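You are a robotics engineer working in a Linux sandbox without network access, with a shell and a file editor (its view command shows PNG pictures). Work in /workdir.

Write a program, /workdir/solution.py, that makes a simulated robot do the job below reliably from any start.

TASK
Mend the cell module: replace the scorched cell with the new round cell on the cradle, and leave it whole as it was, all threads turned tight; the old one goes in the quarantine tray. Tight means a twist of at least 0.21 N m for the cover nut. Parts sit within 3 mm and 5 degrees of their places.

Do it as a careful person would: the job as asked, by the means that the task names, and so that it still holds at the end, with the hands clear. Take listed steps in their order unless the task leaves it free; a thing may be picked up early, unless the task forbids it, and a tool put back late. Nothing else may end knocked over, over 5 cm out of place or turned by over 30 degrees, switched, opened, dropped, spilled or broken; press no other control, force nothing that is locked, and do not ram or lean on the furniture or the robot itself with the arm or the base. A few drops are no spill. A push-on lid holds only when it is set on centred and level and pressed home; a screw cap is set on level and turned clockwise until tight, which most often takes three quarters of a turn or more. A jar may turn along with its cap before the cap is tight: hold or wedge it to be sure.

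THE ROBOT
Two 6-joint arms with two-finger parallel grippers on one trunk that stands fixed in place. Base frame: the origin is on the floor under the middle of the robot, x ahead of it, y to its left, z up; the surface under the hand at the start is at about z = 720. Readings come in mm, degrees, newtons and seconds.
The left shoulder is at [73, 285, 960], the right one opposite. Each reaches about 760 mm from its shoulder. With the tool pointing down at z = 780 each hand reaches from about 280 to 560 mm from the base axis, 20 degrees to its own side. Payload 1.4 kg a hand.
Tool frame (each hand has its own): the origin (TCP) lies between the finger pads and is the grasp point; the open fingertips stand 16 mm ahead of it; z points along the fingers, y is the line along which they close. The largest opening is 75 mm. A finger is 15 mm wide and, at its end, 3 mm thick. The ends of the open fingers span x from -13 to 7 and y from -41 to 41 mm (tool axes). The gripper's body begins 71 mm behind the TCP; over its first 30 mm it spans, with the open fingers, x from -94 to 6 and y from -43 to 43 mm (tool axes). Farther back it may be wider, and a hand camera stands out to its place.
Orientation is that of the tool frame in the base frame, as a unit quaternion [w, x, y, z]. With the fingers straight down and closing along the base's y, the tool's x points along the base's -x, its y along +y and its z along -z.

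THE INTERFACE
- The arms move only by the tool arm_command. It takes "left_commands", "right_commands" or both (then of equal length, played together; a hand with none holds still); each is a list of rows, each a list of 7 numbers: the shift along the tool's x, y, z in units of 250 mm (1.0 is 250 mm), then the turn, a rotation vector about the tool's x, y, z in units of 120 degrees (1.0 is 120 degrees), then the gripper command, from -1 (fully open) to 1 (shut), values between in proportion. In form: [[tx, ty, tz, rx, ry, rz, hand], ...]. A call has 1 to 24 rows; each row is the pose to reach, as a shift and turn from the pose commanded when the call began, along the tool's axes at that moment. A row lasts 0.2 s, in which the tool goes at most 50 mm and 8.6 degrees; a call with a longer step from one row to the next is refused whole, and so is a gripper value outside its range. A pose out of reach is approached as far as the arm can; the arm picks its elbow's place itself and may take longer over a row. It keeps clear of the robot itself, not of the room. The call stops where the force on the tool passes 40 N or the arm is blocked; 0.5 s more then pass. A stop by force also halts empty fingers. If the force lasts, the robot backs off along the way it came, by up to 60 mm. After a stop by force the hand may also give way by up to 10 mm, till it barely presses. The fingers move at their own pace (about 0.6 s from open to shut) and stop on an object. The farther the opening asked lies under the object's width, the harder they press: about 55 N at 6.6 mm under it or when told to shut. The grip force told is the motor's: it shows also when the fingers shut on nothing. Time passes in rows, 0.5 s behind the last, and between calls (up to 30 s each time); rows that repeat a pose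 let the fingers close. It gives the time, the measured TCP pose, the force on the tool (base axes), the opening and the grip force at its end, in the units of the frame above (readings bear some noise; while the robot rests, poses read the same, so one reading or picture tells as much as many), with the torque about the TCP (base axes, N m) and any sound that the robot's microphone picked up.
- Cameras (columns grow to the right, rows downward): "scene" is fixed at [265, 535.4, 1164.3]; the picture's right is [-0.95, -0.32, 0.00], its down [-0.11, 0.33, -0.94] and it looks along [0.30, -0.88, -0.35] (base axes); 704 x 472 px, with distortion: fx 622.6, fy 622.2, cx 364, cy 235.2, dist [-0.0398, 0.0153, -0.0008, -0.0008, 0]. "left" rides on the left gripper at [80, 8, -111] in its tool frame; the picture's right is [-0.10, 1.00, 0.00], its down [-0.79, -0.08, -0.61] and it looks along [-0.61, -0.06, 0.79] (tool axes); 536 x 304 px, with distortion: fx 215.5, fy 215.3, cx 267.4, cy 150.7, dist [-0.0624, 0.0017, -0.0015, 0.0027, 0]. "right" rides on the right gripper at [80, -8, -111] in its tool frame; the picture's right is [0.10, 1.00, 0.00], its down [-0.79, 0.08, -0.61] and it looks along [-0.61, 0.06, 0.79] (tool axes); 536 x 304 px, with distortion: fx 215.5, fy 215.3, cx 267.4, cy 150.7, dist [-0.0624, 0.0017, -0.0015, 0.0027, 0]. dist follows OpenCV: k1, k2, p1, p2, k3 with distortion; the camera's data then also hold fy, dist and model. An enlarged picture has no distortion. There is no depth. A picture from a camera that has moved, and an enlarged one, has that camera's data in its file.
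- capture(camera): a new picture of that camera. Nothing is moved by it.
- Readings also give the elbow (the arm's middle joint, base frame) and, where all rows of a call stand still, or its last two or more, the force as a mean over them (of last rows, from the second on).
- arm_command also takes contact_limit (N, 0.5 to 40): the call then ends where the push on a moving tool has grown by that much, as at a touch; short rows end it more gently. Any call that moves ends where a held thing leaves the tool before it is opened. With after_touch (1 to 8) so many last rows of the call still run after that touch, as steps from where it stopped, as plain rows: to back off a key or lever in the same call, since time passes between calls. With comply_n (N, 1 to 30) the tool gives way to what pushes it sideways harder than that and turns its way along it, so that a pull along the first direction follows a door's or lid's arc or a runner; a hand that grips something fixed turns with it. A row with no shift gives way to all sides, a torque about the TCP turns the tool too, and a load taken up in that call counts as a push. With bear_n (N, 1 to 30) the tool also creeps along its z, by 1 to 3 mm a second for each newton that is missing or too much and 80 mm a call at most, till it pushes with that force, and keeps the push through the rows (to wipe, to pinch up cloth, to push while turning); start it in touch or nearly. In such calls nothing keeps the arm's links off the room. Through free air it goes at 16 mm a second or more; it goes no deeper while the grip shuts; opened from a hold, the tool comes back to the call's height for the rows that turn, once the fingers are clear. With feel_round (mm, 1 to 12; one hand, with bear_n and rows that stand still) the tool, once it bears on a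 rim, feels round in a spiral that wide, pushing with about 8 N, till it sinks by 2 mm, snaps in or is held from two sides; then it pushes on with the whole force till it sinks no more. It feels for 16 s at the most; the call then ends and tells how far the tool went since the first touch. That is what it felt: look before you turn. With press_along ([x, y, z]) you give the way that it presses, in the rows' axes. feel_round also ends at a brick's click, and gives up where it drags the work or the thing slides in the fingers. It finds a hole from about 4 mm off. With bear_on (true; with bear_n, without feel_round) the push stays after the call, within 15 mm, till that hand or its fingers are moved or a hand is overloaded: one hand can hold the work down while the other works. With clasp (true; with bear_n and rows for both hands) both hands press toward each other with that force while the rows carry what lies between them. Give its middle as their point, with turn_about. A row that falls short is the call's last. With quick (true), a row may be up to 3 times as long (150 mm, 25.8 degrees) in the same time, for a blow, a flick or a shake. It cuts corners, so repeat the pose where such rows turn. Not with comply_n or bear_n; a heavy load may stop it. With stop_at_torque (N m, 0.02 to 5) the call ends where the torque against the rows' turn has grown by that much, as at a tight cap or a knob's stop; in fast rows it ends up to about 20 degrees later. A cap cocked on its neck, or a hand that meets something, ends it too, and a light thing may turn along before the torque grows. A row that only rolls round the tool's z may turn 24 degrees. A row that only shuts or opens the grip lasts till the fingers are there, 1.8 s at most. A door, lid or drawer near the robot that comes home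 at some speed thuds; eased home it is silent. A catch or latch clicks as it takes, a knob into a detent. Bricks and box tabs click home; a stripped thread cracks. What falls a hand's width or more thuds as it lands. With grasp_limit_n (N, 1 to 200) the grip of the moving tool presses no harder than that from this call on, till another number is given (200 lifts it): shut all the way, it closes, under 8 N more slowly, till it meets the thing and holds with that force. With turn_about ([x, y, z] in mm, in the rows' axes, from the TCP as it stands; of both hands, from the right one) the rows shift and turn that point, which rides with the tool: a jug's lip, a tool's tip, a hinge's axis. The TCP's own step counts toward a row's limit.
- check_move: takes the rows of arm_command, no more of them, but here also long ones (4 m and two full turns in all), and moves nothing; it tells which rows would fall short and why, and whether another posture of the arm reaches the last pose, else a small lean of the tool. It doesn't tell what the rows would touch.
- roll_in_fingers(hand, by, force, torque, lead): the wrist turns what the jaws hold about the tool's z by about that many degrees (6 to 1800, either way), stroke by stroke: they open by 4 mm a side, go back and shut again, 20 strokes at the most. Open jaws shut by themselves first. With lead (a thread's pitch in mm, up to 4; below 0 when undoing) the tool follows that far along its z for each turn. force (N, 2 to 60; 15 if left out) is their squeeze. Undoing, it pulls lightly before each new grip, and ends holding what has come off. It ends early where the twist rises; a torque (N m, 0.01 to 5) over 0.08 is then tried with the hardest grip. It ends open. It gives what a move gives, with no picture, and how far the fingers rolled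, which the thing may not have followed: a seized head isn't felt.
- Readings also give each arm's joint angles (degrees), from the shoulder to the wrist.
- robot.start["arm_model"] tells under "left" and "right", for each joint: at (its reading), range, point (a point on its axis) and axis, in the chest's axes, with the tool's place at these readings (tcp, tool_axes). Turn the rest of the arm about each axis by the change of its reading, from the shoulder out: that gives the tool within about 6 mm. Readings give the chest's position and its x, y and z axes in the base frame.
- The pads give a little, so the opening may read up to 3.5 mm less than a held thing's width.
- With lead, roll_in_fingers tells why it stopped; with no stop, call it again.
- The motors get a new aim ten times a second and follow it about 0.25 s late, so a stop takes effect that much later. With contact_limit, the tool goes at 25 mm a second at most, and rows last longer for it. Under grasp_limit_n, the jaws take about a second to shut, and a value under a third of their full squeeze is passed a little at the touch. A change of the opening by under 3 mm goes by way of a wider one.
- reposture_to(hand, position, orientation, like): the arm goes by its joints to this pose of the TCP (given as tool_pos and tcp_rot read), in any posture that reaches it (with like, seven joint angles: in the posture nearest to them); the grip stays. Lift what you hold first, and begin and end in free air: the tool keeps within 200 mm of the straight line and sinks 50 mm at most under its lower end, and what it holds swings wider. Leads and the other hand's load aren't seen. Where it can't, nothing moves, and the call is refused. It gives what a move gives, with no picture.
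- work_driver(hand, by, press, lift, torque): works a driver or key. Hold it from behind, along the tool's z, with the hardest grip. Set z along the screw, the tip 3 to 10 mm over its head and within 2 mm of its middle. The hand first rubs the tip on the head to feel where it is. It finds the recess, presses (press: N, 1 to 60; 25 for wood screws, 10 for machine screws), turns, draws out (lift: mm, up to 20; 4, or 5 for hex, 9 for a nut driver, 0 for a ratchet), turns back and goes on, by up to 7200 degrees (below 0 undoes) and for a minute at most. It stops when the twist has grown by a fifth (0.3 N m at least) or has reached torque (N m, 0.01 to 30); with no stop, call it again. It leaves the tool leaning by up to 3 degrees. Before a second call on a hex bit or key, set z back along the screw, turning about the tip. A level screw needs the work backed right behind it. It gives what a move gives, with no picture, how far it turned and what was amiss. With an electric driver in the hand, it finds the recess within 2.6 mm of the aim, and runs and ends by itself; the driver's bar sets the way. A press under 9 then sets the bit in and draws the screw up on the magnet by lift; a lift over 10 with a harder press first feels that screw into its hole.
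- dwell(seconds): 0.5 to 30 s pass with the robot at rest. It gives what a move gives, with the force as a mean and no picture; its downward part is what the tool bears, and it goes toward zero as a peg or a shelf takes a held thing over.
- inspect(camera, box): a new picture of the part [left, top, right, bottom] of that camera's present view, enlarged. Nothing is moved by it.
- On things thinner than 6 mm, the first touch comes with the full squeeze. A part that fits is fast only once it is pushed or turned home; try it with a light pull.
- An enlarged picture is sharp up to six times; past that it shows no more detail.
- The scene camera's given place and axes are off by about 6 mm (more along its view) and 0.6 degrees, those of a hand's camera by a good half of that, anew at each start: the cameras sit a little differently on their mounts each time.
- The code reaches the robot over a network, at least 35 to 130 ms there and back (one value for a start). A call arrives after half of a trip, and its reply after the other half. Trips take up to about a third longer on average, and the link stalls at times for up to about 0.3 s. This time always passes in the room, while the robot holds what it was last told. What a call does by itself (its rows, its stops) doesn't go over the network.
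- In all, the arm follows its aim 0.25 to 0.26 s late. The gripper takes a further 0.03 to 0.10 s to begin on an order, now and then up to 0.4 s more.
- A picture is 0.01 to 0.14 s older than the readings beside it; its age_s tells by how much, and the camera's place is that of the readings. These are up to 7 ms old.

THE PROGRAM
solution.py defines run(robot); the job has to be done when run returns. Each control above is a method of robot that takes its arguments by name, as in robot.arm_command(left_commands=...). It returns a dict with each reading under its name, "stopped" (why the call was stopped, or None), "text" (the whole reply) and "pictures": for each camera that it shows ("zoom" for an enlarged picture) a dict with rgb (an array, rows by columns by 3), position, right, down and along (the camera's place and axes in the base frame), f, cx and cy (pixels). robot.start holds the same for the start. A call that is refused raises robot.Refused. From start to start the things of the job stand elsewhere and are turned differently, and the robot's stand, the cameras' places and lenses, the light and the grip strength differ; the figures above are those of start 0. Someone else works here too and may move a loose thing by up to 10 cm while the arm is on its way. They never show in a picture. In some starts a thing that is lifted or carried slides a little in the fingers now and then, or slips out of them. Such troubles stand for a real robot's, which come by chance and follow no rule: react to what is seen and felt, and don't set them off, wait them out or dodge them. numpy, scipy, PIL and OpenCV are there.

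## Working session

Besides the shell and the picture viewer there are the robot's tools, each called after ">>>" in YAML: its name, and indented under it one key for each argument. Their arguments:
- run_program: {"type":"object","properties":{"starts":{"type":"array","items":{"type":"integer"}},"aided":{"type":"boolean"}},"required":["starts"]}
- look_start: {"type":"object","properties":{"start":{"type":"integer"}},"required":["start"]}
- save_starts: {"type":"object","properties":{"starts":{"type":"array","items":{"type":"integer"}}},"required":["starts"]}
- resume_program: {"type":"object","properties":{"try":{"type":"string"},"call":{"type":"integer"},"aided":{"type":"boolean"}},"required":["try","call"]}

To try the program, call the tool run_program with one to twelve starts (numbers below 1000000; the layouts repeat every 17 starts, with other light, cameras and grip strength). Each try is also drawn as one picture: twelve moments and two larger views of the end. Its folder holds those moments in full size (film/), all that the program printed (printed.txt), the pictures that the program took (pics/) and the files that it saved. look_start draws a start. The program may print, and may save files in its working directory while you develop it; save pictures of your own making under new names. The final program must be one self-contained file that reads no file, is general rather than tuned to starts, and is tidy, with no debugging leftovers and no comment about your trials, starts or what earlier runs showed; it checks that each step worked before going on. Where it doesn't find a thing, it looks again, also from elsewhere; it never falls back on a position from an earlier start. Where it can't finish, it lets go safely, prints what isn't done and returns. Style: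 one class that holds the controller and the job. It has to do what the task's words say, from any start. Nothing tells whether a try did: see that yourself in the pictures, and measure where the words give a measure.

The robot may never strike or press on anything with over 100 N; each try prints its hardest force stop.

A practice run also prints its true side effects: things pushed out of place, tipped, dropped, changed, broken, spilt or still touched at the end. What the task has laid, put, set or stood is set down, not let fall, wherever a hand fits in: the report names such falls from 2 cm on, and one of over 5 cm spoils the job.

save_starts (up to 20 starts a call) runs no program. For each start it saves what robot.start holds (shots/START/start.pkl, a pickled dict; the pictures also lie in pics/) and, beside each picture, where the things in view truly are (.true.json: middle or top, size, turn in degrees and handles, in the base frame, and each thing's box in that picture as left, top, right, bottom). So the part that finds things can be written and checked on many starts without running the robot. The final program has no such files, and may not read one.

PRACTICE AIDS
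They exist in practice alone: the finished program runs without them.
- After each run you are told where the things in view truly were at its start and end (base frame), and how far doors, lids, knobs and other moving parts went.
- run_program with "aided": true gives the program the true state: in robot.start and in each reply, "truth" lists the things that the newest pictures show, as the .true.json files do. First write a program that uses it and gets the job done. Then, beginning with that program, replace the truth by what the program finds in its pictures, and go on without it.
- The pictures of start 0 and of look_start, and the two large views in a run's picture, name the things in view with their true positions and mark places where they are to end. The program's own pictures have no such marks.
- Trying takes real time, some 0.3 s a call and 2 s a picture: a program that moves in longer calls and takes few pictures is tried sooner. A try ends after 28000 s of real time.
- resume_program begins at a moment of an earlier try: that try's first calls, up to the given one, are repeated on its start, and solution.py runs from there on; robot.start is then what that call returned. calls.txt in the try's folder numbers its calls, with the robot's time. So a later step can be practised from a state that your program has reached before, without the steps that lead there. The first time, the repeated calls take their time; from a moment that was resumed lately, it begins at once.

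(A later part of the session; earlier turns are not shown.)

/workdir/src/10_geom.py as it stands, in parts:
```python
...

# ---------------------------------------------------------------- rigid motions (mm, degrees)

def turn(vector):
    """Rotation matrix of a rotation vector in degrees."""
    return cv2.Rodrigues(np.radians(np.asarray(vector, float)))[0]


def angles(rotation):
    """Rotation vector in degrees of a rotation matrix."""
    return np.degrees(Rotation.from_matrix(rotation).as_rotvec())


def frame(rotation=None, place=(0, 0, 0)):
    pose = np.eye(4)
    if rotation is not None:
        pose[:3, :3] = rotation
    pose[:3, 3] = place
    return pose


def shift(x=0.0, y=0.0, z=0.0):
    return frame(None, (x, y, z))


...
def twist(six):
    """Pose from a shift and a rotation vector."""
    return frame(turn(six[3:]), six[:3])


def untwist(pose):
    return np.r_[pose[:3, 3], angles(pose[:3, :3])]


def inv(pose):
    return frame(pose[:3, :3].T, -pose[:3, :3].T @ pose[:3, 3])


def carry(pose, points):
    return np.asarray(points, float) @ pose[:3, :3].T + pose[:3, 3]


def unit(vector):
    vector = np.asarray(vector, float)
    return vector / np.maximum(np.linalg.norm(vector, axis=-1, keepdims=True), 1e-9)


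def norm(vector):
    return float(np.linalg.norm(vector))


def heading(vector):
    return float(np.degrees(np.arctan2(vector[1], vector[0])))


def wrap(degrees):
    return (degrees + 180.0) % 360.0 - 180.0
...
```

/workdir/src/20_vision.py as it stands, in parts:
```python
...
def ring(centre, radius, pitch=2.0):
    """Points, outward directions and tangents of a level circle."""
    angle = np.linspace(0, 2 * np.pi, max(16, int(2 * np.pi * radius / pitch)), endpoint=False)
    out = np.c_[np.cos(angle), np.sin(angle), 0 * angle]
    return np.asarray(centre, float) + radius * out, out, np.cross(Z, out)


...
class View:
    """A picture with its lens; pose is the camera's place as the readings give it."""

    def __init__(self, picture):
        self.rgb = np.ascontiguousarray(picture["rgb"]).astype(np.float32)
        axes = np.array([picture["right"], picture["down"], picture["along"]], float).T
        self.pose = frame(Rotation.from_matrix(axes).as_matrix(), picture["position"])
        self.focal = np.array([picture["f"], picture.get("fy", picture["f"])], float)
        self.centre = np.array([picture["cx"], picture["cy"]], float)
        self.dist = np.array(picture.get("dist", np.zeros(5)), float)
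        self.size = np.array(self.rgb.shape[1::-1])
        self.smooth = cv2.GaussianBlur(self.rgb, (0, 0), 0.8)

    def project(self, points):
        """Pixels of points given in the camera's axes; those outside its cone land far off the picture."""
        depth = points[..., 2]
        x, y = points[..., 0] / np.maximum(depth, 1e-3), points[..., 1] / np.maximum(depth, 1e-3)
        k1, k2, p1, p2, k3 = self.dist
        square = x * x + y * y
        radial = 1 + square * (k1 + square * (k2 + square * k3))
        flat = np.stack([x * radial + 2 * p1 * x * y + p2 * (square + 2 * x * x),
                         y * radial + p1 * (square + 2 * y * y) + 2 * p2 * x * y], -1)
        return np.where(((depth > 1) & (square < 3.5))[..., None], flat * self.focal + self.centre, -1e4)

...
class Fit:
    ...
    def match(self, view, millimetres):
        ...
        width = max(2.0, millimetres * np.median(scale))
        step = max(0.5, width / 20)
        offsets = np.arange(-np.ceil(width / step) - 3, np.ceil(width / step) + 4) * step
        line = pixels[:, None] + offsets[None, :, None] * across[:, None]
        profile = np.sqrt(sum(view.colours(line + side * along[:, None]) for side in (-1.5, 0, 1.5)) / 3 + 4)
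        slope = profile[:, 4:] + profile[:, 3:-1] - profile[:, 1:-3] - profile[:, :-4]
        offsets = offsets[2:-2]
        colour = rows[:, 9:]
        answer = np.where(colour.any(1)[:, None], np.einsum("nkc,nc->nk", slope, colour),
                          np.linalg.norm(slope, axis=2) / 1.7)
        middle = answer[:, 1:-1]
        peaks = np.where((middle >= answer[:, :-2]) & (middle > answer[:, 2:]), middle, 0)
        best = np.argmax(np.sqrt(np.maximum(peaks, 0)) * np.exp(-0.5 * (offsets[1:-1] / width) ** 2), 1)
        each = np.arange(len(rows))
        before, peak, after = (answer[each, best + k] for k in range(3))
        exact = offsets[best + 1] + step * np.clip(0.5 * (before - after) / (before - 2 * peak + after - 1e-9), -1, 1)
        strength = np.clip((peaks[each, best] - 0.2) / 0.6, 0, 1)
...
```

View /workdir/tmp/m.png

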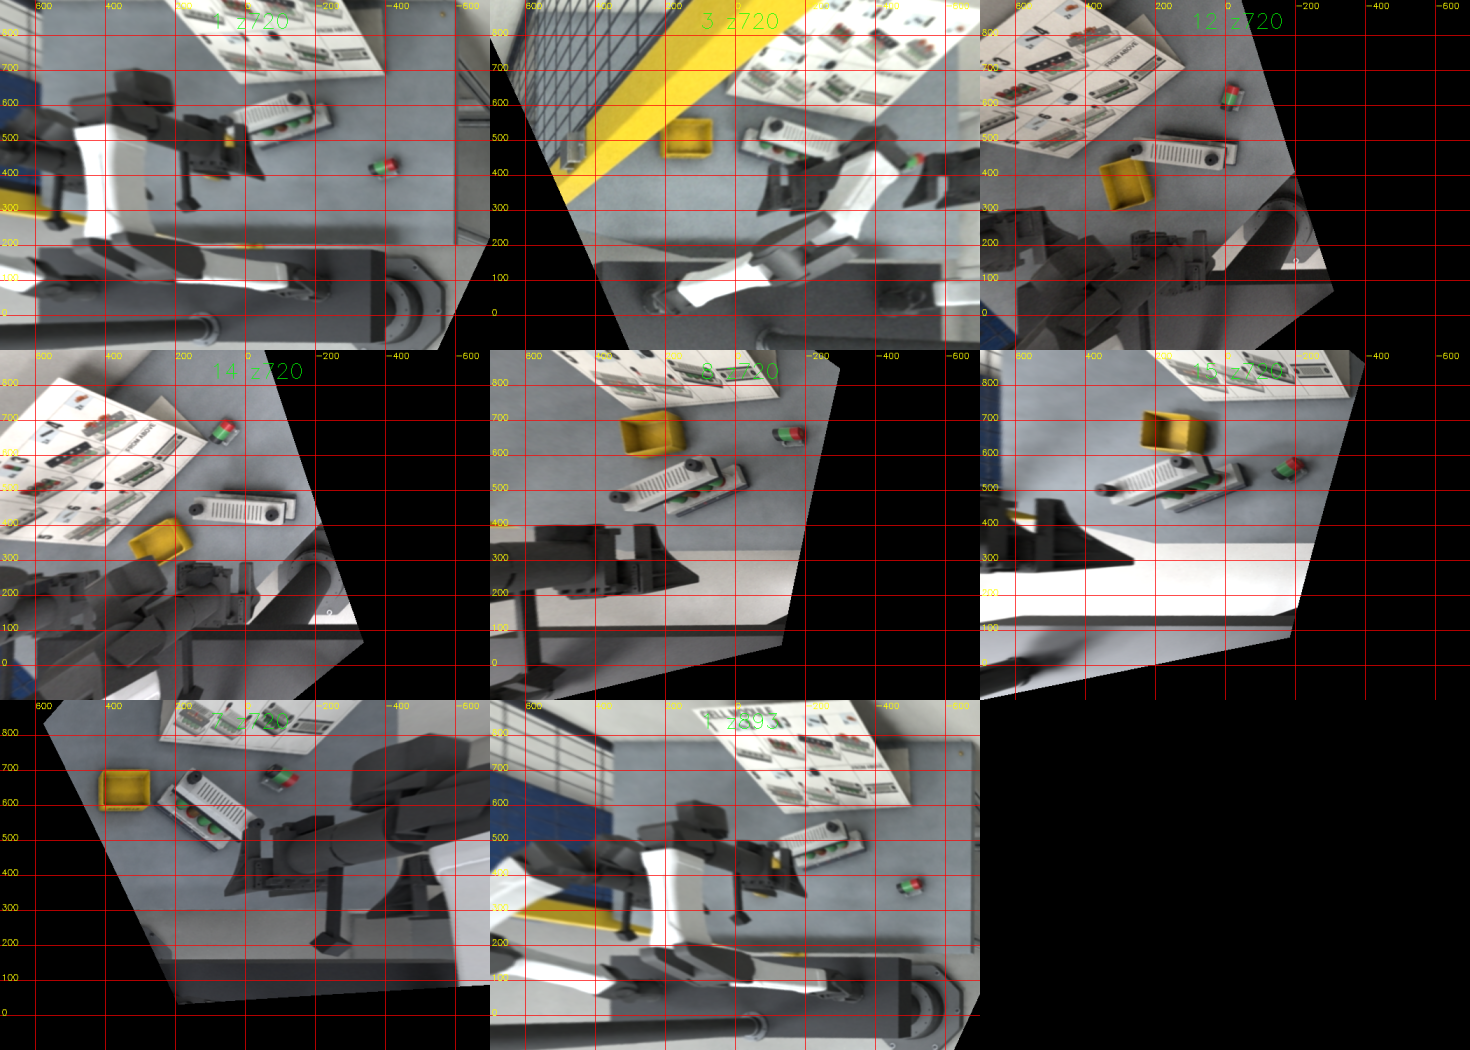

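```bash
cd /workdir
mkdir -p old; cp src/20_vision.py old/vision_classes.py; cp src/10_geom.py old/geom.py; rm src/20_vision.py
cat > src/00_head.py <<'E'
"""Replace the scorched cell of the cell module with the new one from the cradle."""
from collections import namedtuple
from types import SimpleNamespace

import cv2
import numpy as np
from scipy.optimize import least_squares
from scipy.spatial.transform import Rotation

X, Y, Z = np.eye(3)
E
python3 - <<'E'
s=open('/workdir/src/10_geom.py').read()
s=s[s.index('\n\n# ------'):]
s=s.replace('''def inv(pose):
    return frame(pose[:3, :3].T, -pose[:3, :3].T @ pose[:3, 3])


def carry(pose, points):
    return np.asarray(points, float) @ pose[:3, :3].T + pose[:3, 3]
''','''def inv(pose):
    return np.linalg.inv(pose)


def carry(pose, points):
    """Points moved by a pose, or by each of a stack of poses."""
    place = pose[..., :3, 3]
    moved = np.asarray(points, float) @ np.swapaxes(pose[..., :3, :3], -1, -2)
    return moved + (place[..., None, :] if moved.ndim > place.ndim else place)


def blend(first, second, share):
    """The pose that lies a share of the way from one pose to another."""
    rotation = first[:3, :3] @ turn(share * angles(first[:3, :3].T @ second[:3, :3]))
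    return frame(rotation, first[:3, 3] + share * (second[:3, 3] - first[:3, 3]))


def apart(first, second):
    """Distance and angle between two poses."""
    six = untwist(inv(first) @ second)
    return norm(six[:3]), norm(six[3:])
''')
open('/workdir/src/10_geom.py','w').write(s.rstrip()+'\n')
E
cat > src/20_shapes.py <<'E'


# ---------------------------------------------------------------- shapes and their edges

# How the inner side of an edge differs in colour from its outer side.
LIGHT = np.array([1.0, 1.0, 1.0]) / 3
DARK = -LIGHT
RED = np.array([0.7, -0.7, 0.0])
GREEN = np.array([-0.6, 0.9, -0.3])
YELLOW = np.array([0.5, 0.3, -0.8])
ANY = np.zeros(3)

# Solids without a colour hide and obstruct, but their outline is not looked for.
Box = namedtuple("Box", "low high colour", defaults=[None])
Drum = namedtuple("Drum", "x y radius bottom top colour ends", defaults=[None, (True, True)])
# A mark is a set of edge samples on a surface, with the way that the surface faces.
Shape = namedtuple("Shape", "solids marks", defaults=[()])


def join(*shapes):
    return Shape([solid for shape in shapes for solid in shape.solids],
                 [mark for shape in shapes for mark in shape.marks])


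def edge_rows(points, tangents, inward, colour):
    """Edge samples: place, direction, the way to the inner side and its colour."""
    return np.hstack([np.broadcast_to(part, points.shape) for part in (points, tangents, inward, colour)])


def line_rows(start, end, inward, colour, pitch=4.0):
    start, end = np.asarray(start, float), np.asarray(end, float)
    count = max(1, int(norm(end - start) / pitch))
    share = (np.arange(count)[:, None] + 0.5) / count
    return edge_rows(start + share * (end - start), unit(end - start), inward, colour)


def ring(centre, radius, pitch=2.0):
    """Points, outward directions and tangents of a level circle."""
    angle = np.linspace(0, 2 * np.pi, max(16, int(2 * np.pi * radius / pitch)), endpoint=False)
    out = np.c_[np.cos(angle), np.sin(angle), 0 * angle]
    return np.asarray(centre, float) + radius * out, out, np.cross(Z, out)


def disc_mark(centre, radius, colour, facing=Z):
    points, out, along = ring(centre, radius, 1.5)
    return edge_rows(points, along, -out, colour), facing


def band_mark(centre, radius, colour_above):
    points, out, along = ring(centre, radius)
    return edge_rows(points, along, Z, colour_above), out


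def box_outline(box, eye):
    rows, ends = [], np.array([box.low, box.high], float)
    seen = np.array([eye < ends[0], eye > ends[1]])
    for side, axis in np.argwhere(seen):
        for end, other in np.argwhere(~seen):
            if other != axis:
                line = ends.copy()
                line[:, axis], line[:, other] = ends[side, axis], ends[end, other]
                rows.append(line_rows(*line, np.eye(3)[other] * (1 - 2 * end), box.colour))
    return rows


def drum_outline(drum, eye):
    rows, axis = [], np.array([drum.x, drum.y, 0.0])
    toward = (eye - axis) * (1, 1, 0)
    if norm(toward) > drum.radius:
        for sign in (1, -1):
            out = turn(Z * sign * np.degrees(np.arccos(drum.radius / norm(toward)))) @ unit(toward)
            foot = axis + drum.radius * out
            rows.append(line_rows(foot + Z * drum.bottom, foot + Z * drum.top, -out, drum.colour, 2.0))
    for wanted, height, up in zip(drum.ends, (drum.bottom, drum.top), (-1, 1)):
        if wanted:
            points, out, along = ring(axis + Z * height, drum.radius)
            wall_seen = ((eye - points) * out).sum(1) > 0
            if up * (eye[2] - height) > 0:
                rows.append(edge_rows(points, along, -out, drum.colour)[~wall_seen])
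            else:
                rows.append(edge_rows(points, along, -up * Z, drum.colour)[wall_seen])
    return rows


def hidden(shape, eye, points, margin):
    """Which points the shape, grown by the margin, hides from the eye."""
    way = points - eye
    way[np.abs(way) < 1e-9] = 1e-9
    result = np.zeros(points.shape[:-1], bool)
    for solid in shape.solids:
        if isinstance(solid, Box):
            first = (np.subtract(solid.low, margin) - eye) / way
            second = (np.add(solid.high, margin) - eye) / way
            near, far = np.minimum(first, second).max(-1), np.maximum(first, second).min(-1)
        else:
            start = eye[:2] - (solid.x, solid.y)
            square = (way[..., :2] ** 2).sum(-1)
            middle = -(way[..., :2] @ start) / square
            half = np.sqrt(np.maximum(middle ** 2 - (start @ start - (solid.radius + margin) ** 2) / square, 0))
            first, second = ((height - eye[2]) / way[..., 2] for height in (solid.bottom - margin, solid.top + margin))
            near = np.maximum(middle - half, np.minimum(first, second))
            far = np.minimum(middle + half, np.maximum(first, second))
        result |= (near < far) & (far > 0) & (near < 1)
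    return result


def distance(shape, points):
    """Distance of points from the shape, below zero inside it."""
    result = np.full(points.shape[:-1], np.inf)
    for solid in shape.solids:
        if isinstance(solid, Box):
            outside = np.maximum(solid.low - points, points - solid.high)
        else:
            outside = np.stack([np.hypot(points[..., 0] - solid.x, points[..., 1] - solid.y) - solid.radius,
                                np.maximum(solid.bottom - points[..., 2], points[..., 2] - solid.top)], -1)
        result = np.minimum(result, np.linalg.norm(np.maximum(outside, 0), axis=-1) + np.minimum(outside.max(-1), 0))
    return result


def edges(shape, eye):
    """The edge samples of the shape that the eye sees."""
    rows = [part for solid in shape.solids if solid.colour is not None
            for part in (box_outline if isinstance(solid, Box) else drum_outline)(solid, eye)]
    rows += [part[(unit(eye - part[:, :3]) * facing).sum(1) > 0.2] for part, facing in shape.marks]
    rows = np.vstack(rows + [np.zeros((0, 12))])
    return rows[~hidden(shape, eye, rows[:, :3] + unit(eye - rows[:, :3]) * 1.5, -0.2)]


def corners(shape):
    """Corners of boxes round the shape's solids."""
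    spans = [(solid.low, solid.high) if isinstance(solid, Box) else
             ((solid.x - solid.radius, solid.y - solid.radius, solid.bottom),
              (solid.x + solid.radius, solid.y + solid.radius, solid.top)) for solid in shape.solids]
    return np.array([(x, y, z) for span in spans for x in np.array(span)[:, 0] for y in np.array(span)[:, 1]
                     for z in np.array(span)[:, 2]], float)
E
cat > src/30_parts.py <<'E'


# ---------------------------------------------------------------- the parts

# The module's parts share one frame: its origin lies on the table under the middle, x runs along the row of cells.
TABLE = 720.0
STUDS = (-94.0, 94.0)
POCKETS = (-56.25, -18.75, 18.75, 56.25)
POCKET_FLOOR, POCKET_RIM, LID_BOTTOM, LID_TOP, STUD_TOP = 10.0, 26.0, 72.0, 104.0, 112.0

SLOTS = [(line_rows(start, end, inward, DARK, 8), Z) for x in np.arange(-60.0, 61, 10) for side in (1, -1)
         for start, end, inward in (((x + 1.6 * side, -17, 104.2), (x + 1.6 * side, 17, 104.2), -side * X),
                                    ((x - 1, 18 * side, 104.2), (x + 1, 18 * side, 104.2), -side * Y))]
# The lid is the cover on the comb, with the links between them; they are handled as one.
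LID = Shape([Box((-110, -27, 84), (110, 27, LID_TOP), LIGHT), Box((-110, -27, LID_BOTTOM), (110, 27, 84), DARK)], SLOTS)
BASE = Shape([Box((-110, -27, 10), (110, 27, POCKET_RIM), LIGHT), Box((-110, -36, 0), (110, 36, 10))]
             + [Drum(x, 0, 3, POCKET_RIM, STUD_TOP) for x in STUDS])
CELL_ROW = Shape([Drum(x, 0, 16, POCKET_RIM, 80) for x in POCKETS])
NUT_PAIR = Shape([Drum(x, 0, 14, LID_TOP + 5, LID_TOP + 18) for x in STUDS])
WHOLE = join(BASE, CELL_ROW, LID, NUT_PAIR)

# A nut's origin is the middle of its foot.
NUT = Shape([Drum(0, 0, 13.7, 5, 18, DARK), Drum(0, 0, 9, 0, 5)], [disc_mark((0, 0, 18), 3.5, DARK)])
E
cat > src/40_kin.py <<'E'


# ---------------------------------------------------------------- the arms and hands

JOINT_LOW = np.array([-148, -88, 14, -88, 2, -118.0])
JOINT_HIGH = np.array([173, 118, 175, 88, 178, 118.0])
UPPER_ARM, FOREARM, FOREARM_BEND = 264.0, float(np.hypot(245, 60)), heading((245, 60))
# How far each joint trails its aim by friction, and how far its link trails the motor by play.
FRICTION_LAG = np.array([0.45, 1.2, 0.9, 0.6, 0.65, 0.6])
PLAY = np.array([0.24, 0.05, 0.03, 0.03, 0.11, 0.09])
OPENING = 75.0


def hinge(axis, degrees, then):
    """A stack of poses: a turn about one axis, then a shift."""
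    first, second = (axis + 1) % 3, (axis + 2) % 3
    pose = np.tile(np.eye(4), np.shape(degrees) + (1, 1))
    cos, sin = np.cos(np.radians(degrees)), np.sin(np.radians(degrees))
    pose[..., first, first], pose[..., first, second] = cos, -sin
    pose[..., second, first], pose[..., second, second] = sin, cos
    return pose @ shift(*then)


def links(arm, joints):
    """Frames at the shoulder, elbow, wrist, the hand's root and the tool, for one set of joint angles or many."""
    angle = np.moveaxis(np.asarray(joints, float), -1, 0)
    shoulder = shift(*arm.root) @ hinge(2, -arm.side * angle[0], (20, 0, 0))
    elbow = shoulder @ hinge(1, angle[1], (0, 0, UPPER_ARM))
    wrist = elbow @ hinge(1, angle[2] - 90, (245, 0, 60))
    hand = wrist @ hinge(1, angle[3] - 90, (0, 0, -74))
    tool = hand @ hinge(0, arm.side * (angle[4] - 90), (0, 0, 0)) @ hinge(2, arm.side * angle[5], (-44, 0, -166.3))
    return shoulder, elbow, wrist, hand, tool @ np.diag([-1.0, 1, -1, 1])


def forward(arm, joints):
    return links(arm, joints)[-1]


def inverse(arm, pose):
    """Joint angles for one tool pose or many; nan where it is out of reach."""
    x, z = pose[..., :3, 0], pose[..., :3, 2]
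    hand = pose[..., :3, 3] - 166.3 * z - 44 * x - arm.root
    out = unit(hand * (1, 1, 0))
    side = np.cross(Z, out)
    pitch = np.arctan2((z * out).sum(-1), -z[..., 2])
    lower = np.sin(pitch)[..., None] * out - np.cos(pitch)[..., None] * Z
    wrist = hand - 74 * lower
    reach, height = (wrist * out).sum(-1) - 20, wrist[..., 2]
    with np.errstate(invalid="ignore"):
        bend = np.arccos((reach ** 2 + height ** 2 - UPPER_ARM ** 2 - FOREARM ** 2) / (2 * UPPER_ARM * FOREARM))
    lift = np.arctan2(reach, height) - np.arctan2(FOREARM * np.sin(bend), UPPER_ARM + FOREARM * np.cos(bend))
    elbow = bend + np.radians(FOREARM_BEND)
    back = np.cross(side, lower)
    roll = np.arctan2((np.cross(back, x) * z).sum(-1), (back * x).sum(-1))
    swing = np.arcsin(np.clip((z * side).sum(-1), -1, 1))
    return np.degrees(np.stack([-arm.side * np.arctan2(out[..., 1], out[..., 0]), lift, elbow,
                                np.pi - pitch - lift - elbow, np.pi / 2 + arm.side * swing, -arm.side * roll], -1))


def leeway(joints):
    """Degrees to the nearest joint limit, the stretched elbow counting as a limit; below zero if out of reach."""
    room = np.minimum(joints - JOINT_LOW, JOINT_HIGH - joints) - (0, 0, 10, 0, 0, 0)
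    return np.nan_to_num(room.min(-1), nan=-99.0)


def gravity_load(arm, joints):
    """Rough torque of the arm's own weight on the shoulder, elbow and wrist (N m)."""
    shoulder, elbow, wrist, _, tool = links(arm, joints)
    weights = ((elbow[..., :3, 3], 15.0), (wrist[..., :3, 3], 10.0), (carry(tool, (-44, 0, -130)), 10.0))
    return np.stack([sum(weight * ((place - joint[..., :3, 3]) * shoulder[..., :3, 0]).sum(-1)
                         for place, weight in weights[first:]) / 1000
                     for first, joint in enumerate((shoulder, elbow, wrist))], -1)


def joint_errors(arm, joints, play=0.0, terms=None):
    """How far the links stand from the read joint angles: zero errors, sag under weight, and play."""
    terms = arm.terms if terms is None else terms
    sag = np.zeros(np.shape(joints))
    sag[..., 1:4] = terms[6:9] * gravity_load(arm, np.nan_to_num(joints))
    return terms[:6] + sag - play * terms[9:15]


def solve(arm, pose):
    """The joint readings at which the tool truly has this pose."""
    joints = inverse(arm, pose)
    return joints - joint_errors(arm, joints - arm.terms[:6])


def pointing_down(place, yaw, lean=0.0):
    """A tool pose with the camera behind the fingers as seen along yaw, and the fingers leaning that way."""
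    return frame(turn(yaw * Z) @ turn(-lean * Y) @ np.diag([-1.0, 1, -1]), place)


def finger_outline(gap):
    """The edges of the two fingers that the hand's camera sees against the background."""
    lines = (((5.6, 3.5, 13.6), (5.6, 7.67, -9.2), -Y), ((5.5, 8.75, -12.6), (5.5, 17.5, -32.7), -Y),
             ((3.7, 0.2, 16.2), (-4.8, 0.2, 16.3), Y), ((-8.26, 0.22, 13.8), (-17.7, 0.22, 3.8), Y),
             ((5.7, 0.8, 15.6), (5.7, 2.4, 15.6), -Z))
    return Shape([], [(line_rows((start + Y * gap / 2) * mirror, (end + Y * gap / 2) * mirror, inward * mirror, ANY, 1.0),
                       unit(X - Z)) for start, end, inward in lines for mirror in ((1, 1, 1), (1, -1, 1))])


def hand_hulls(gap):
    """Corners of convex pieces that together cover the hand as its camera sees it."""
    tip = [(6.5, -1, 17.5), (6.5, 4.5, 17.5), (-6, -1, 17.5), (-6, 4.5, 17.5), (6.5, 9.5, -11), (6.5, -1, -11),
           (-36, -1, -9), (-36, 9.5, -9)]
    root = tip[4:] + [(x, y, z) for x in (6.5, -98) for y in (-1, 29) for z in (-51, -71)]
    body = [(x, y, z) for x in (7, -96) for y in (-48, 48) for z in (-60, -105)]
    return [(np.array(part) + Y * gap / 2) * (1, side, 1) for part in (tip, root) for side in (1, -1)] + [np.array(body)]


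def hand_balls(gap):
    """Balls (x, y, z, radius) in the tool's axes that fill the fingers, the hand and its camera."""
    finger = [(x, 1.7, 14.6, 1.7) for x in (4, 0, -4)] + [(x, 2.3, 8, 2.3) for x in (3.3, -4, -11)]
    finger += [(x, 3, 0, 3) for x in (2.6, -8, -19)] + [(x, 4.2, -11, 4.2) for x in (1.5, -10, -21, -32)]
    finger += [(x, 7, -25, 7) for x in (-1, -15, -30, -45)] + [(x, 9, -40, 9) for x in (-3, -20, -40, -60)]
    finger += [(x, 11, -60, 11) for x in (-5, -25, -45, -65, -86)]
    finger = np.array(finger) + (0, gap / 2, 0, 0)
    body = [(x, y, -79, 15) for x in (-8, -32, -56, -81) for y in (-30, 0, 30)] + [(-84, 0, -103, 14)]
    body += [(-44, 0, z, 31) for z in (-110, -140, -170, -200)]
    camera = [(x, 0, -124, 10) for x in (0, 20, 40, 60)] + [(86, y, -120, 17) for y in (-7, 7)]
    return np.vstack([finger, finger * (1, -1, 1, 1), body, camera])


def arm_balls(arm, joints):
    """Centres and radii of balls that fill the forearm and the wrist."""
    _, elbow, wrist, hand, _ = links(arm, joints)
    forearm = carry(wrist, [(-share * 245, 0, -share ** 3 * 60) for share in np.linspace(0, 1, 6)])
    motor = carry(hand, [(45, 0, 0), (45, 0, 40)])
    return np.concatenate([forearm, motor], -2), np.array([46.0] * 6 + [40.0] * 2)
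E
cat > src/50_vision.py <<'E'


# ---------------------------------------------------------------- pictures

def make_view(picture):
    """A picture with its lens; pose is the camera's place as the readings give it."""
    rgb = np.ascontiguousarray(picture["rgb"]).astype(np.float32)
    axes = np.array([picture["right"], picture["down"], picture["along"]], float).T
    return SimpleNamespace(rgb=cv2.GaussianBlur(rgb, (0, 0), 0.8), size=np.array(rgb.shape[1::-1]), hulls=[],
                           pose=frame(Rotation.from_matrix(axes).as_matrix(), picture["position"]),
                           focal=np.array([picture["f"], picture.get("fy", picture["f"])], float),
                           centre=np.array([picture["cx"], picture["cy"]], float),
                           dist=np.array(picture.get("dist", np.zeros(5)), float))


def project(view, points):
    """Pixels of points given in the camera's axes; those outside its cone land far off the picture."""
    depth = np.maximum(points[..., 2], 1e-3)
    x, y = points[..., 0] / depth, points[..., 1] / depth
    k1, k2, p1, p2, k3 = view.dist
    square = x * x + y * y
    radial = 1 + square * (k1 + square * (k2 + square * k3))
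    flat = np.stack([x * radial + 2 * p1 * x * y + p2 * (square + 2 * x * x),
                     y * radial + p1 * (square + 2 * y * y) + 2 * p2 * x * y], -1)
    return np.where(((depth > 1) & (square < 3.5))[..., None], flat * view.focal + view.centre, -1e4)


def in_sight(view, points, border=2.0):
    """Which points, given in the camera's axes, lie in the picture and not behind the camera's own hand."""
    pixels = project(view, points)
    result = ((pixels > border) & (pixels < view.size - 1 - border)).all(-1)
    flat = points[..., :2] / np.maximum(points[..., 2:], 1e-3)
    for hull in view.hulls:
        rim = cv2.convexHull((hull[:, :2] / hull[:, 2:]).astype(np.float32))[:, 0]
        inward = (np.roll(rim, -1, 0) - rim)[:, ::-1] * (-1, 1)
        result &= (flat @ inward.T < (rim * inward).sum(1)).any(-1)
    return result


def colours(view, pixels):
    grid = np.asarray(pixels, np.float32)
    found = cv2.remap(view.rgb, grid.reshape(len(grid), -1, 2), None, cv2.INTER_LINEAR, borderMode=cv2.BORDER_REPLICATE)
    return found.reshape(grid.shape[:-1] + (3,))


def unscreened(points, eye, screens, margin=0.5):
    """Which points no screen, a (shape, pose) pair, hides from the eye."""
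    result = np.ones(points.shape[:-1], bool)
    for shape, pose in screens:
        result &= ~hidden(shape, carry(inv(pose), eye), carry(inv(pose), points), margin)
    return result


def match_edges(view, shape, pose, screens, millimetres):
    """For each edge sample in sight, the best fitting edge of the picture within so many millimetres across it."""
    rows = edges(shape, inv(pose)[:3, 3])
    points = carry(pose, rows[:, :3])
    keep = in_sight(view, points, 4) & unscreened(points, np.zeros(3), screens)
    if keep.sum() < 8:
        return None
    rows, points = rows[keep], points[keep]
    pixels = project(view, points)
    along = unit(project(view, points + 0.2 * rows[:, 3:6] @ pose[:3, :3].T) - pixels)
    across = along[:, ::-1] * (1, -1)
    inner = project(view, points + 0.2 * rows[:, 6:9] @ pose[:3, :3].T) - pixels
    across *= np.where((inner * across).sum(1) < 0, -1, 1)[:, None]
    scale = view.focal[0] / points[:, 2]
    width = max(2.0, millimetres * np.median(scale))
    step = max(0.5, width / 20)
    offsets = np.arange(-np.ceil(width / step) - 3, np.ceil(width / step) + 4) * step
    line = pixels[:, None] + offsets[None, :, None] * across[:, None]
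    profile = np.sqrt(sum(colours(view, line + side * along[:, None]) for side in (-1.5, 0, 1.5)) / 3 + 4)
    slope = profile[:, 4:] + profile[:, 3:-1] - profile[:, 1:-3] - profile[:, :-4]
    offsets, colour = offsets[3:-3], rows[:, 9:]
    answer = np.where(colour.any(1)[:, None], np.einsum("nkc,nc->nk", slope, colour), np.linalg.norm(slope, axis=2) / 1.7)
    middle = answer[:, 1:-1]
    peaks = np.where((middle >= answer[:, :-2]) & (middle > answer[:, 2:]), middle, 0)
    best = np.argmax(np.sqrt(np.maximum(peaks, 0)) * np.exp(-0.5 * (offsets / width) ** 2), 1)
    each = np.arange(len(rows))
    before, peak, after = (answer[each, best + k] for k in range(3))
    exact = offsets[best] + step * np.clip(0.5 * (before - after) / (before - 2 * peak + after - 1e-9), -1, 1)
    return SimpleNamespace(points=rows[:, :3], found=pixels + exact[:, None] * across, across=across, scale=scale,
                           strength=np.clip((peaks[each, best] - 0.2) / 0.6, 0, 1))


def fit_edges(view, shape, guess, spread, reach, screens=(), pivot=(0, 0, 0)):
    """Refine the pose of a shape on the edges of a picture; poses are given as view.pose is.

    spread is the doubt of the guess: three shifts and three turns in the shape's axes, about the pivot.
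    reach is how far an edge is looked for at first. support is the share of the edges in sight that were found.
    """
    to_camera = inv(view.pose)
    screens = [(screen, to_camera @ pose) for screen, pose in screens]
    start = pose = to_camera @ guess @ shift(*pivot)
    spread, back = np.asarray(spread, float), inv(shift(*pivot))
    for millimetres in np.geomspace(reach, 0.6, 3 + int(2 * np.log2(reach))):
        match = match_edges(view, shape, pose @ back, screens, millimetres)
        if match is None:
            return SimpleNamespace(pose=guess, support=0.0, count=0)

        def misses(trial):
            return ((project(view, carry(trial @ back, match.points)) - match.found) * match.across).sum(1) / match.scale

        for tight in (1.0, 0.6, 0.4):
            miss = misses(pose)
            slopes = np.stack([(misses(pose @ twist(0.01 * step)) - miss) / 0.01 for step in np.eye(6)], 1)
            width = np.maximum(tight * millimetres, np.hypot(0.25, 0.6 / match.scale))
            weight = match.strength / (1 + (miss / width) ** 2) ** 2 / width ** 2 * (np.abs(slopes).max(1) < 50)
            normal = (slopes.T * weight) @ slopes + np.diag(spread ** -2)
            pull = (slopes.T * weight) @ miss + untwist(inv(start) @ pose) / spread ** 2
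            pose = pose @ twist(-np.linalg.solve(normal, pull))
    hits = (np.abs(misses(pose)) < 0.35 + 1 / match.scale) & (match.strength > 0.2)
    return SimpleNamespace(pose=view.pose @ pose @ back, support=float(hits.mean()), count=int(hits.sum()),
                           doubt=np.sqrt(np.diag(inv(normal))), points=match.points, hits=hits)


def plan_view(view, height, centre, half, pitch=1.0):
    """The picture redrawn on a level plane; also where it shows that plane, and the place of each pixel."""
    steps = np.arange(-half, half + pitch / 2, pitch)
    grid = np.stack(np.broadcast_arrays(centre[0] + steps[None], centre[1] + steps[:, None], height), -1)
    points = carry(inv(view.pose), grid)
    return colours(view, project(view, points)), in_sight(view, points), grid


def blobs(mask, grid, smallest, largest):
    """Middle, long direction, length and width of the patches of a plan view with so many pixels."""
    _, labels, stats, _ = cv2.connectedComponentsWithStats(mask.astype(np.uint8))
    found = []
    for label in np.flatnonzero((stats[1:, 4] > smallest) & (stats[1:, 4] < largest)) + 1:
        points = grid[labels == label]
        values, vectors = np.linalg.eigh(np.cov(points.T))
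        length, width = np.sqrt(12 * np.maximum(values[[2, 1]], 0))
        found.append(SimpleNamespace(middle=points.mean(0), way=vectors[:, 2], length=length, width=width, points=points))
    return found


def lid_guesses(view, height, centre, half):
    """Poses of the lid that agree with a row of dark slots at about this height."""
    rgb, shown, grid = plan_view(view, height, centre, half)
    grey = rgb.mean(2)
    ground = cv2.morphologyEx(grey, cv2.MORPH_CLOSE, np.ones((7, 7), np.uint8))
    bars = [bar for bar in blobs((grey < 0.84 * ground) & shown, grid, 50, 260) if 27 < bar.length < 46 and bar.width < 6.5]
    row = []
    for bar in bars:
        side = np.cross(bar.way, Z)
        near = [other for other in bars if abs(other.way @ bar.way) > 0.98 and norm(other.middle - bar.middle) < 140
                and abs((other.middle - bar.middle) @ bar.way) < 3 + 0.2 * norm(other.middle - bar.middle)]
        if len(near) > len(row):
            row, level = sorted(near, key=lambda other: other.middle @ side), np.c_[side, bar.way, Z]
    if len(row) < 4:
        return []
    gaps = np.diff([bar.middle @ level[:, 0] for bar in row])
    if not 7.5 < np.median(gaps) < 13:
        return []
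    numbers = np.r_[0, np.cumsum(np.round(gaps / np.median(gaps)))]
    ends = np.array([bar.middle + sign * level[:, 1] * bar.length / 2 for bar in row for sign in (1, -1)])
    eye, start = view.pose[:3, 3], frame(level, ends.mean(0))
    model = np.array([(10 * number, 18 * sign, LID_TOP) for number in numbers for sign in (1, -1)])
    middle = model.mean(0)

    def misses(six):
        return np.r_[400 * (unit(carry(start @ twist(six), model - middle) - eye) - unit(ends - eye)).ravel(), six[3:] / 2]

    pose = start @ twist(least_squares(misses, np.zeros(6)).x) @ shift(*-middle)
    return [pose @ shift(60 - 10 * first) for first in range(int(13 - numbers[-1]))]
E
cat > src/60_control.py <<'E'


class CellModuleRepair:
    """Drives the two arms by their joints, keeps a map of the things on the table, and does the job."""

    def __init__(self, robot):
        self.robot = robot
        self.things = {}
        self.arms = [self.make_arm(name, side) for name, side in (("left", 1), ("right", -1))]
        self.read(robot.start)
        for arm in self.arms:
            arm.aim = arm.joints.copy()
            arm.lens = make_view(robot.start["pictures"][arm.name])
            arm.mount = inv(arm.read_pose) @ arm.lens.pose

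    def make_arm(self, name, side):
        start = self.robot.start
        points = np.array(start["arm_model"][name]["point"]) + start["chest position"]
        return SimpleNamespace(name=name, side=side, root=np.r_[points[0, :2], points[1, 2]], joints=None,
                               play=np.zeros(6), bias=np.zeros(6), opening=OPENING, held=None,
                               terms=np.r_[np.zeros(6), 0.05, 0.05, 0.4, PLAY], sightings=[])

    # ------------------------------------------------------------ readings and motion

    def read(self, reply):
        for arm in self.arms:
            if f"{arm.name}_tool_pos" in reply:
                joints = np.delete(np.array(reply[f"{arm.name}_joint angles"], float), 2)
                if arm.joints is not None:
                    arm.play = np.clip(arm.play + (joints - arm.joints) / PLAY, -1, 1)
                arm.joints = joints
                arm.read_pose = frame(forward(arm, joints)[:3, :3], reply[f"{arm.name}_tool_pos"])
                arm.gap, arm.squeeze = reply[f"{arm.name}_finger_gap"], reply[f"{arm.name}_gripper_force"]
                arm.force, arm.moment = (np.array(reply[f"{arm.name}_{key}"], float) for key in ("wrist_force", "moment"))
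        return reply

    def call(self, control, **arguments):
        return self.read(getattr(self.robot, control)(**arguments))

    @staticmethod
    def correction(arm, joints, play, terms=None):
        """What takes a pose as it is read to where it truly is."""
        return forward(arm, joints + joint_errors(arm, joints, play, terms)) @ inv(forward(arm, joints))

    def tool(self, arm):
        """The true pose of the tool."""
        return self.correction(arm, arm.joints, arm.play) @ arm.read_pose

    def send(self, arm, aims, **options):
        """Give the motors these aims, a row each, adding rows where a step is too long; False if it was stopped."""
        poses, last = [], forward(arm, arm.aim)
        for pose in forward(arm, np.array(aims)):
            length, angle = apart(last, pose)
            count = int(np.ceil(max(length / 45, angle / 7.4, 1e-6)))
            poses += [blend(last, pose, (step + 1) / count) for step in range(count)]
            last = pose
        for first in range(0, len(poses), 24):
            start = inv(forward(arm, arm.aim))
            rows = [np.r_[untwist(start @ pose) / np.repeat([250, 120], 3), 1 - 2 * arm.opening / OPENING].tolist()
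                    for pose in poses[first:first + 24]]
            if self.call("arm_command", **{f"{arm.name}_commands": rows}, **options)["stopped"]:
                arm.aim = arm.joints.copy()
                return False
            arm.aim = inverse(arm, poses[first:first + 24][-1])
        return True

    def follow(self, arm, path, **options):
        """Follow a path of joint readings, leading each moving joint by its friction lag."""
        aims, trail = [], arm.joints.copy()
        for joints in path:
            trail = np.clip(trail, joints - 0.15, joints + 0.15)
            aims.append(joints + arm.bias + FRICTION_LAG * (joints - trail) / 0.15)
        return self.send(arm, np.clip(aims, JOINT_LOW + (0, 0, 3, 0, 0, 0), JOINT_HIGH), **options)

    def grip(self, arm, opening, **options):
        arm.opening = float(np.clip(opening, 0, OPENING))
        self.send(arm, [arm.aim] * 2, **options)

    def anchor(self, arm):
        """Make the motors' aim known by naming the present pose as the one to reach."""
        pose = forward(arm, arm.joints)
        aim = arm.joints.copy()
        try:
            self.call("reposture_to", hand=arm.name, position=pose[:3, 3].tolist(),
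                      orientation=np.roll(Rotation.from_matrix(pose[:3, :3]).as_quat(), 1).tolist())
            arm.aim = aim
        except self.robot.Refused:
            pass

    # ------------------------------------------------------------ cameras

    def hand_view(self, arm, view):
        """Add the true place of the camera, and what its hand hides, to a picture just taken."""
        view.read_pose, view.joints, view.play = arm.read_pose, arm.joints, arm.play
        view.pose = self.tool(arm) @ arm.mount
        view.hulls = [carry(inv(arm.mount), hull) for hull in hand_hulls(arm.gap)]
        return view

    def enlarge(self, camera, lens, pixels):
        """An enlarged picture of the part of a camera's view that holds these pixels."""
        low, high = np.clip(pixels.min(0), 0, lens.size), np.clip(pixels.max(0), 0, lens.size)
        half = lens.size / 2 * np.clip(((high - low) / lens.size).max(), 1 / 6, 1)
        middle = np.clip((low + high) / 2, half, lens.size - half)
        box = np.round(np.r_[middle - half, middle + half]).astype(int).tolist()
        return make_view(self.call("inspect", camera=camera, box=box)["pictures"]["zoom"])

    def snap(self, arm, points=None, border=8.0):
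        """A picture from a hand's camera: the whole view, or enlarged on these points."""
        if points is None:
            return self.hand_view(arm, make_view(self.call("capture", camera=arm.name)["pictures"][arm.name]))
        seen = carry(inv(self.tool(arm) @ arm.mount), points)
        pixels = project(arm.lens, np.vstack([seen + border * way for way in (X, -X, Y, -Y)]))
        pixels = pixels[pixels[:, 0] > -1e4] if (pixels[:, 0] > -1e4).any() else np.array([(0, 0), arm.lens.size])
        return self.hand_view(arm, self.enlarge(arm.name, arm.lens, pixels))

    def find_mount(self, arm):
        """Measure where the camera sits on the hand from its picture of the fingers."""
        shape = finger_outline(arm.gap)
        view = self.snap(arm, carry(self.tool(arm), np.vstack([rows[:, :3] for rows, _ in shape.marks])))
        view.hulls = []
        fits = [fit_edges(view, shape, self.tool(arm) @ shift(*offset), (4, 4, 4, 0.02, 0.02, 0.02), 6)
                for offset in np.vstack([np.zeros(3), 4 * np.eye(3), -4 * np.eye(3)])]
        fit = max(fits, key=lambda fit: fit.count)
        if fit.support > 0.8:
            arm.mount = inv(fit.pose) @ view.pose
        return fit.support > 0.8

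    def calibrate(self, module):
        """Fit the arms' joint errors and camera mounts to their sightings of the level module; returns its pose."""
        pivot = shift(z=80)
        typical = np.r_[np.zeros(6), 0.05, 0.05, 0.4, PLAY, np.zeros(6)]
        doubt = np.r_[[2.0] * 6, 0.06, 0.08, 0.5, 0.02 + 0.4 * PLAY, [0.5] * 3, [0.35] * 3]

        def mount_of(arm, values):
            return twist(values[15:]) @ arm.finger_mount

        def misses(values):
            place = module @ twist([values[0], values[1], 0, 0, 0, values[2]])
            parts = []
            for arm, own in zip(self.arms, values[3:].reshape(2, -1)):
                parts.append((own - typical) / doubt)
                for view, seen, noise in arm.sightings:
                    camera = self.correction(arm, view.joints, view.play, own[:15]) @ view.read_pose @ mount_of(arm, own)
                    parts.append(untwist(inv(place @ pivot) @ camera @ seen @ pivot) / noise)
            return np.concatenate(parts)

        found = least_squares(misses, np.r_[0, 0, 0, typical, typical], loss="soft_l1", f_scale=2.0)
        for arm, own in zip(self.arms, found.x[3:].reshape(2, -1)):
            arm.terms, arm.mount = own[:15], mount_of(arm, own)
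        self.fit_result = found
        return module @ twist([found.x[0], found.x[1], 0, 0, 0, found.x[2]])
E
cat > tmp/dev.py <<'E'


import pickle, time
np.set_printoptions(precision=2,suppress=True,linewidth=170)
def draw(view,fits,name=None,k=1):
    im=cv2.resize(np.clip(view.rgb*170/np.percentile(view.rgb,95),0,255).astype('u1')[:,:,::-1],None,fx=k,fy=k,interpolation=cv2.INTER_CUBIC)
    for fit in (fits if isinstance(fits,list) else [fits]):
      if fit is not None and fit.count:
        for u,h in zip(project(view,carry(inv(view.pose)@fit.pose,fit.points)),fit.hits):
            cv2.circle(im,tuple(int(round(a)) for a in (u+.5)*k-.5),1 if k>1 else 0,(0,255,0) if h else (0,0,255),-1)
    if name: cv2.imwrite(name,im)
    return im
def tr(T,*names):
    for t in T or []:
        if any(n in t['name'] for n in names): print('   T',t['name'],t.get('centre'),t.get('yaw'),t.get('tilt'))
E
cat > tmp/e.py <<'E'
def run(robot):
    j=CellModuleRepair(robot); arm=j.arms[1]; j.anchor(arm); rng=np.random.default_rng(1)
    def line(q,n): return [arm.joints+(q-arm.joints)*(1-np.cos(np.pi*(i+1)/n))/2 for i in range(n)]
    res={}
    t0=time.time()
    for k in range(18):
        while True:
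            T=pointing_down([rng.uniform(400,560),rng.uniform(-450,-250),rng.uniform(900,930)],rng.uniform(-80,80),rng.uniform(0,25))
            q=inverse(arm,T)
            if leeway(q)>8: break
        j.follow(arm,line(q,14)+[q]); mode=k%3; o=[]
        e0=q-arm.joints
        for it in range(6):
            err=(arm.read_pose-T)[:3,3]; o.append((np.hypot(*err[:2]),err[2]))
            e=q-arm.joints; s=np.sign(e)*(abs(e)>.07)
            if mode==0: j.send(arm,[q+FRICTION_LAG*s]*2)
            if mode==1: j.send(arm,[q+(FRICTION_LAG+.25)*s,q])
            if mode==2: j.send(arm,[q+(FRICTION_LAG+.25)*s+e*abs(s)]+[q+FRICTION_LAG*s*.5]*2)
            res.setdefault(mode,[]).append(np.r_[e,e-(q-arm.joints)])
        print(mode,e0,'xy',np.array(o)[:,0].round(1),'z',np.array(o)[:,1].round(1))
    print(time.time()-t0)
    pickle.dump(res,open('res.pkl','wb'))
E
cat > build.sh <<'E'
#!/bin/bash
# ./build.sh [experiment file]: with an argument adds dev helpers
cd /workdir
if [ -n "$1" ]; then cat $(ls src/*.py | grep -v 99_) tmp/dev.py $1 > solution.py; else cat src/*.py > solution.py; fi
python3 -m py_compile solution.py
E
chmod +x build.sh; ./build.sh tmp/e.py; python3 - <<'E'
exec(open('/workdir/solution.py').read())
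j=CellModuleRepair(SimpleNamespace(start=pickle.load(open('/workdir/shots/0/start.pkl','rb'))))
for a in j.arms: print(a.root,forward(a,a.joints)[:3,3],a.read_pose[:3,3],inverse(a,a.read_pose)-a.joints,untwist(a.mount),solve(a,j.tool(a))-a.joints, leeway(inverse(a,np.stack([a.read_pose]*2))))
E
```

```text
[ 60.  300.2 960. ] [273.2   19.26 975.14] [273.1  18.7 975.4] [ 0.07  0.09 -0.19  0.1   0.    0.07] [  79.95    8.36 -110.9   -28.3   -31.46   91.87] [ 0.07  0.09 -0.19  0.1  -0.    0.07] [8.8 8.8]
[  60.  -299.8  960. ] [ 291.6  -333.63  999.92] [ 291.5 -334.  1000. ] [-0.08 -0.01 -0.01  0.02 -0.   -0.08] [  80.52   -7.12 -111.01  -30.45  -27.79   81.19] [-0.08 -0.01 -0.01  0.02  0.   -0.08] [8.28 8.28]
```

>>> run_program:
  starts: [2]

```text
start 2: the program ran to its end; ended at 196 s after 127 calls; force stops 0; side effects: none; picture: runs/010_start2/film.png
truly, at the start (base frame, mm): module base middle [518.0, -346.0, 776.0], turned -101.0 degrees; round cell middle [529.0, -291.0, 765.0], turned -101.0 degrees; round cell middle [515.0, -365.0, 765.0], turned -101.0 degrees; round cell middle [508.0, -401.0, 765.0], turned -101.0 degrees; round cell middle [675.0, -348.0, 741.0], turned 23.0 degrees; cell comb middle [518.0, -346.0, 798.0], turned -101.0 degrees; module cover middle [518.0, -346.0, 814.0], turned -101.0 degrees; cover nut middle [536.0, -254.0, 833.0], turned -101.0 degrees; cover nut middle [501.0, -439.0, 833.0], turned -101.0 degrees; scorched cell middle [522.0, -328.0, 765.0], turned -101.0 degrees; bin top [458.0, -9.0, 724.0], turned 20.0 degrees; quarantine tray middle [458.0, -9.0, 737.0], turned 20.0 degrees
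truly, at the end (base frame, mm): module base middle [518.0, -346.0, 776.0], turned -101.0 degrees; round cell middle [529.0, -291.0, 765.0], turned -101.0 degrees; round cell middle [515.0, -365.0, 765.0], turned -101.0 degrees; round cell middle [508.0, -401.0, 765.0], turned -101.0 degrees; round cell middle [675.0, -348.0, 741.0], turned 23.0 degrees; cell comb middle [518.0, -346.0, 798.0], turned -101.0 degrees; module cover middle [518.0, -346.0, 814.0], turned -101.0 degrees; cover nut middle [536.0, -254.0, 833.0], turned -101.0 degrees; cover nut middle [501.0, -439.0, 833.0], turned -101.0 degrees; scorched cell middle [522.0, -328.0, 765.0], turned -101.0 degrees; bin top [458.0, -9.0, 724.0], turned 20.0 degrees; cradle middle [675.0, -348.0, 726.0], turned -67.0 degrees; quarantine tray middle [458.0, -9.0, 737.0], turned 20.0 degrees
0 [-0.02 -0.05 -0.16  0.05  0.01 -0.29] xy [1.  0.2 1.3 0.9 1.3 0.9] z [-1.1  0.1 -0.3 -0.1 -0.1 -0. ]
1 [-0.08  0.06 -0.17 -0.18 -0.16  0.19] xy [1.3 1.2 0.9 0.8 0.9 0.8] z [0.1 2.  1.9 1.9 2.  1.9]
2 [-0.02 -0.41  0.63 -0.47 -0.05 -0.22] xy [0.1 0.7 1.  0.4 1.1 1.2] z [ 0.1 -1.8 -3.2 -2.  -1.6 -1.5]
0 [-0.14 -0.69  0.4  -0.44 -0.21  0.05] xy [1.1 1.7 0.8 0.4 1.5 1.2] z [-3.  -2.8 -1.5 -1.4 -2.9 -1.7]
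1 [-0.06 -0.47  0.01 -0.19  0.04  0.14] xy [1.6 1.  0.9 0.8 0.8 0.8] z [-3.9 -3.7 -3.6 -3.6 -3.6 -3.6]
2 [-0.09 -0.22  0.2  -0.1  -0.19 -0.27] xy [0.4 0.  1.4 0.6 1.  0.8] z [-0.9 -0.4 -0.8 -0.7 -0.6 -0.7]
0 [ 0.08 -0.48  0.24 -0.12  0.15  0.41] xy [0.6 0.7 1.4 1.3 1.1 1. ] z [-2.6 -2.5 -3.1 -2.8 -2.9 -2.4]
1 [-0.07 -0.07 -0.29 -0.4   0.14  0.22] xy [3.1 2.8 1.7 1.6 1.6 1.6] z [-2.  -2.2 -2.1 -2.  -1.9 -1.9]
2 [-0.06 -0.25  0.27 -0.12  0.04 -0.34] xy [0.9 0.3 0.6 0.6 0.2 0.7] z [-0.5 -2.2 -2.1 -0.9 -0.7 -0.3]
0 [ 0.13 -0.27  0.3  -0.36  0.09  0.05] xy [0.8 1.8 0.9 0.9 1.  1.4] z [-0.3 -1.  -1.  -0.9 -0.5 -0.3]
1 [-0.13 -0.25 -0.04 -0.08 -0.2   0.04] xy [1.1 0.9 0.9 0.8 0.7 0.8] z [-2.3 -1.8 -1.7 -1.6 -1.6 -1.6]
2 [ 0.08 -0.2  -0.14 -0.15  0.06 -0.16] xy [1.9 1.3 1.2 1.1 1.  1. ] z [-2.2 -1.9 -1.8 -1.5 -1.4 -1.3]
0 [ 0.02 -0.17  0.09 -0.22  0.01  0.16] xy [0.6 2.  1.5 0.9 0.7 0.7] z [-0.6 -1.  -2.   0.9  0.8  0.8]
1 [ 0.06 -0.04 -0.02 -0.13 -0.12  0.17] xy [1.2 1.  0.7 0.6 0.6 0.7] z [-0.3 -0.5 -0.6 -0.6 -0.6 -0.6]
2 [-0.09 -0.1   0.1  -0.14  0.04  0.26] xy [0.8 0.6 1.2 0.9 1.5 1.5] z [-0.3  0.1  0.2  0.1  0.2 -1.6]
0 [ 0.05  0.01 -0.27  0.07 -0.04  0.04] xy [1.7 2.1 0.7 1.1 0.3 0.8] z [-1.  -1.2 -0.3 -0.3 -0.2 -0.3]
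1 [-0.13 -0.52  0.9  -0.66 -0.2   0.18] xy [0.4 0.9 0.3 1.3 1.3 1.7] z [-0.2 -0.3 -1.  -3.  -3.2  0.2]
2 [ 0.08 -0.6   0.36 -0.29  0.   -0.37] xy [0.2 2.3 0.8 1.2 0.6 1.3] z [-2.9 -1.4 -0.2  0.1  0.1  0.1]
95.90617084503174
```

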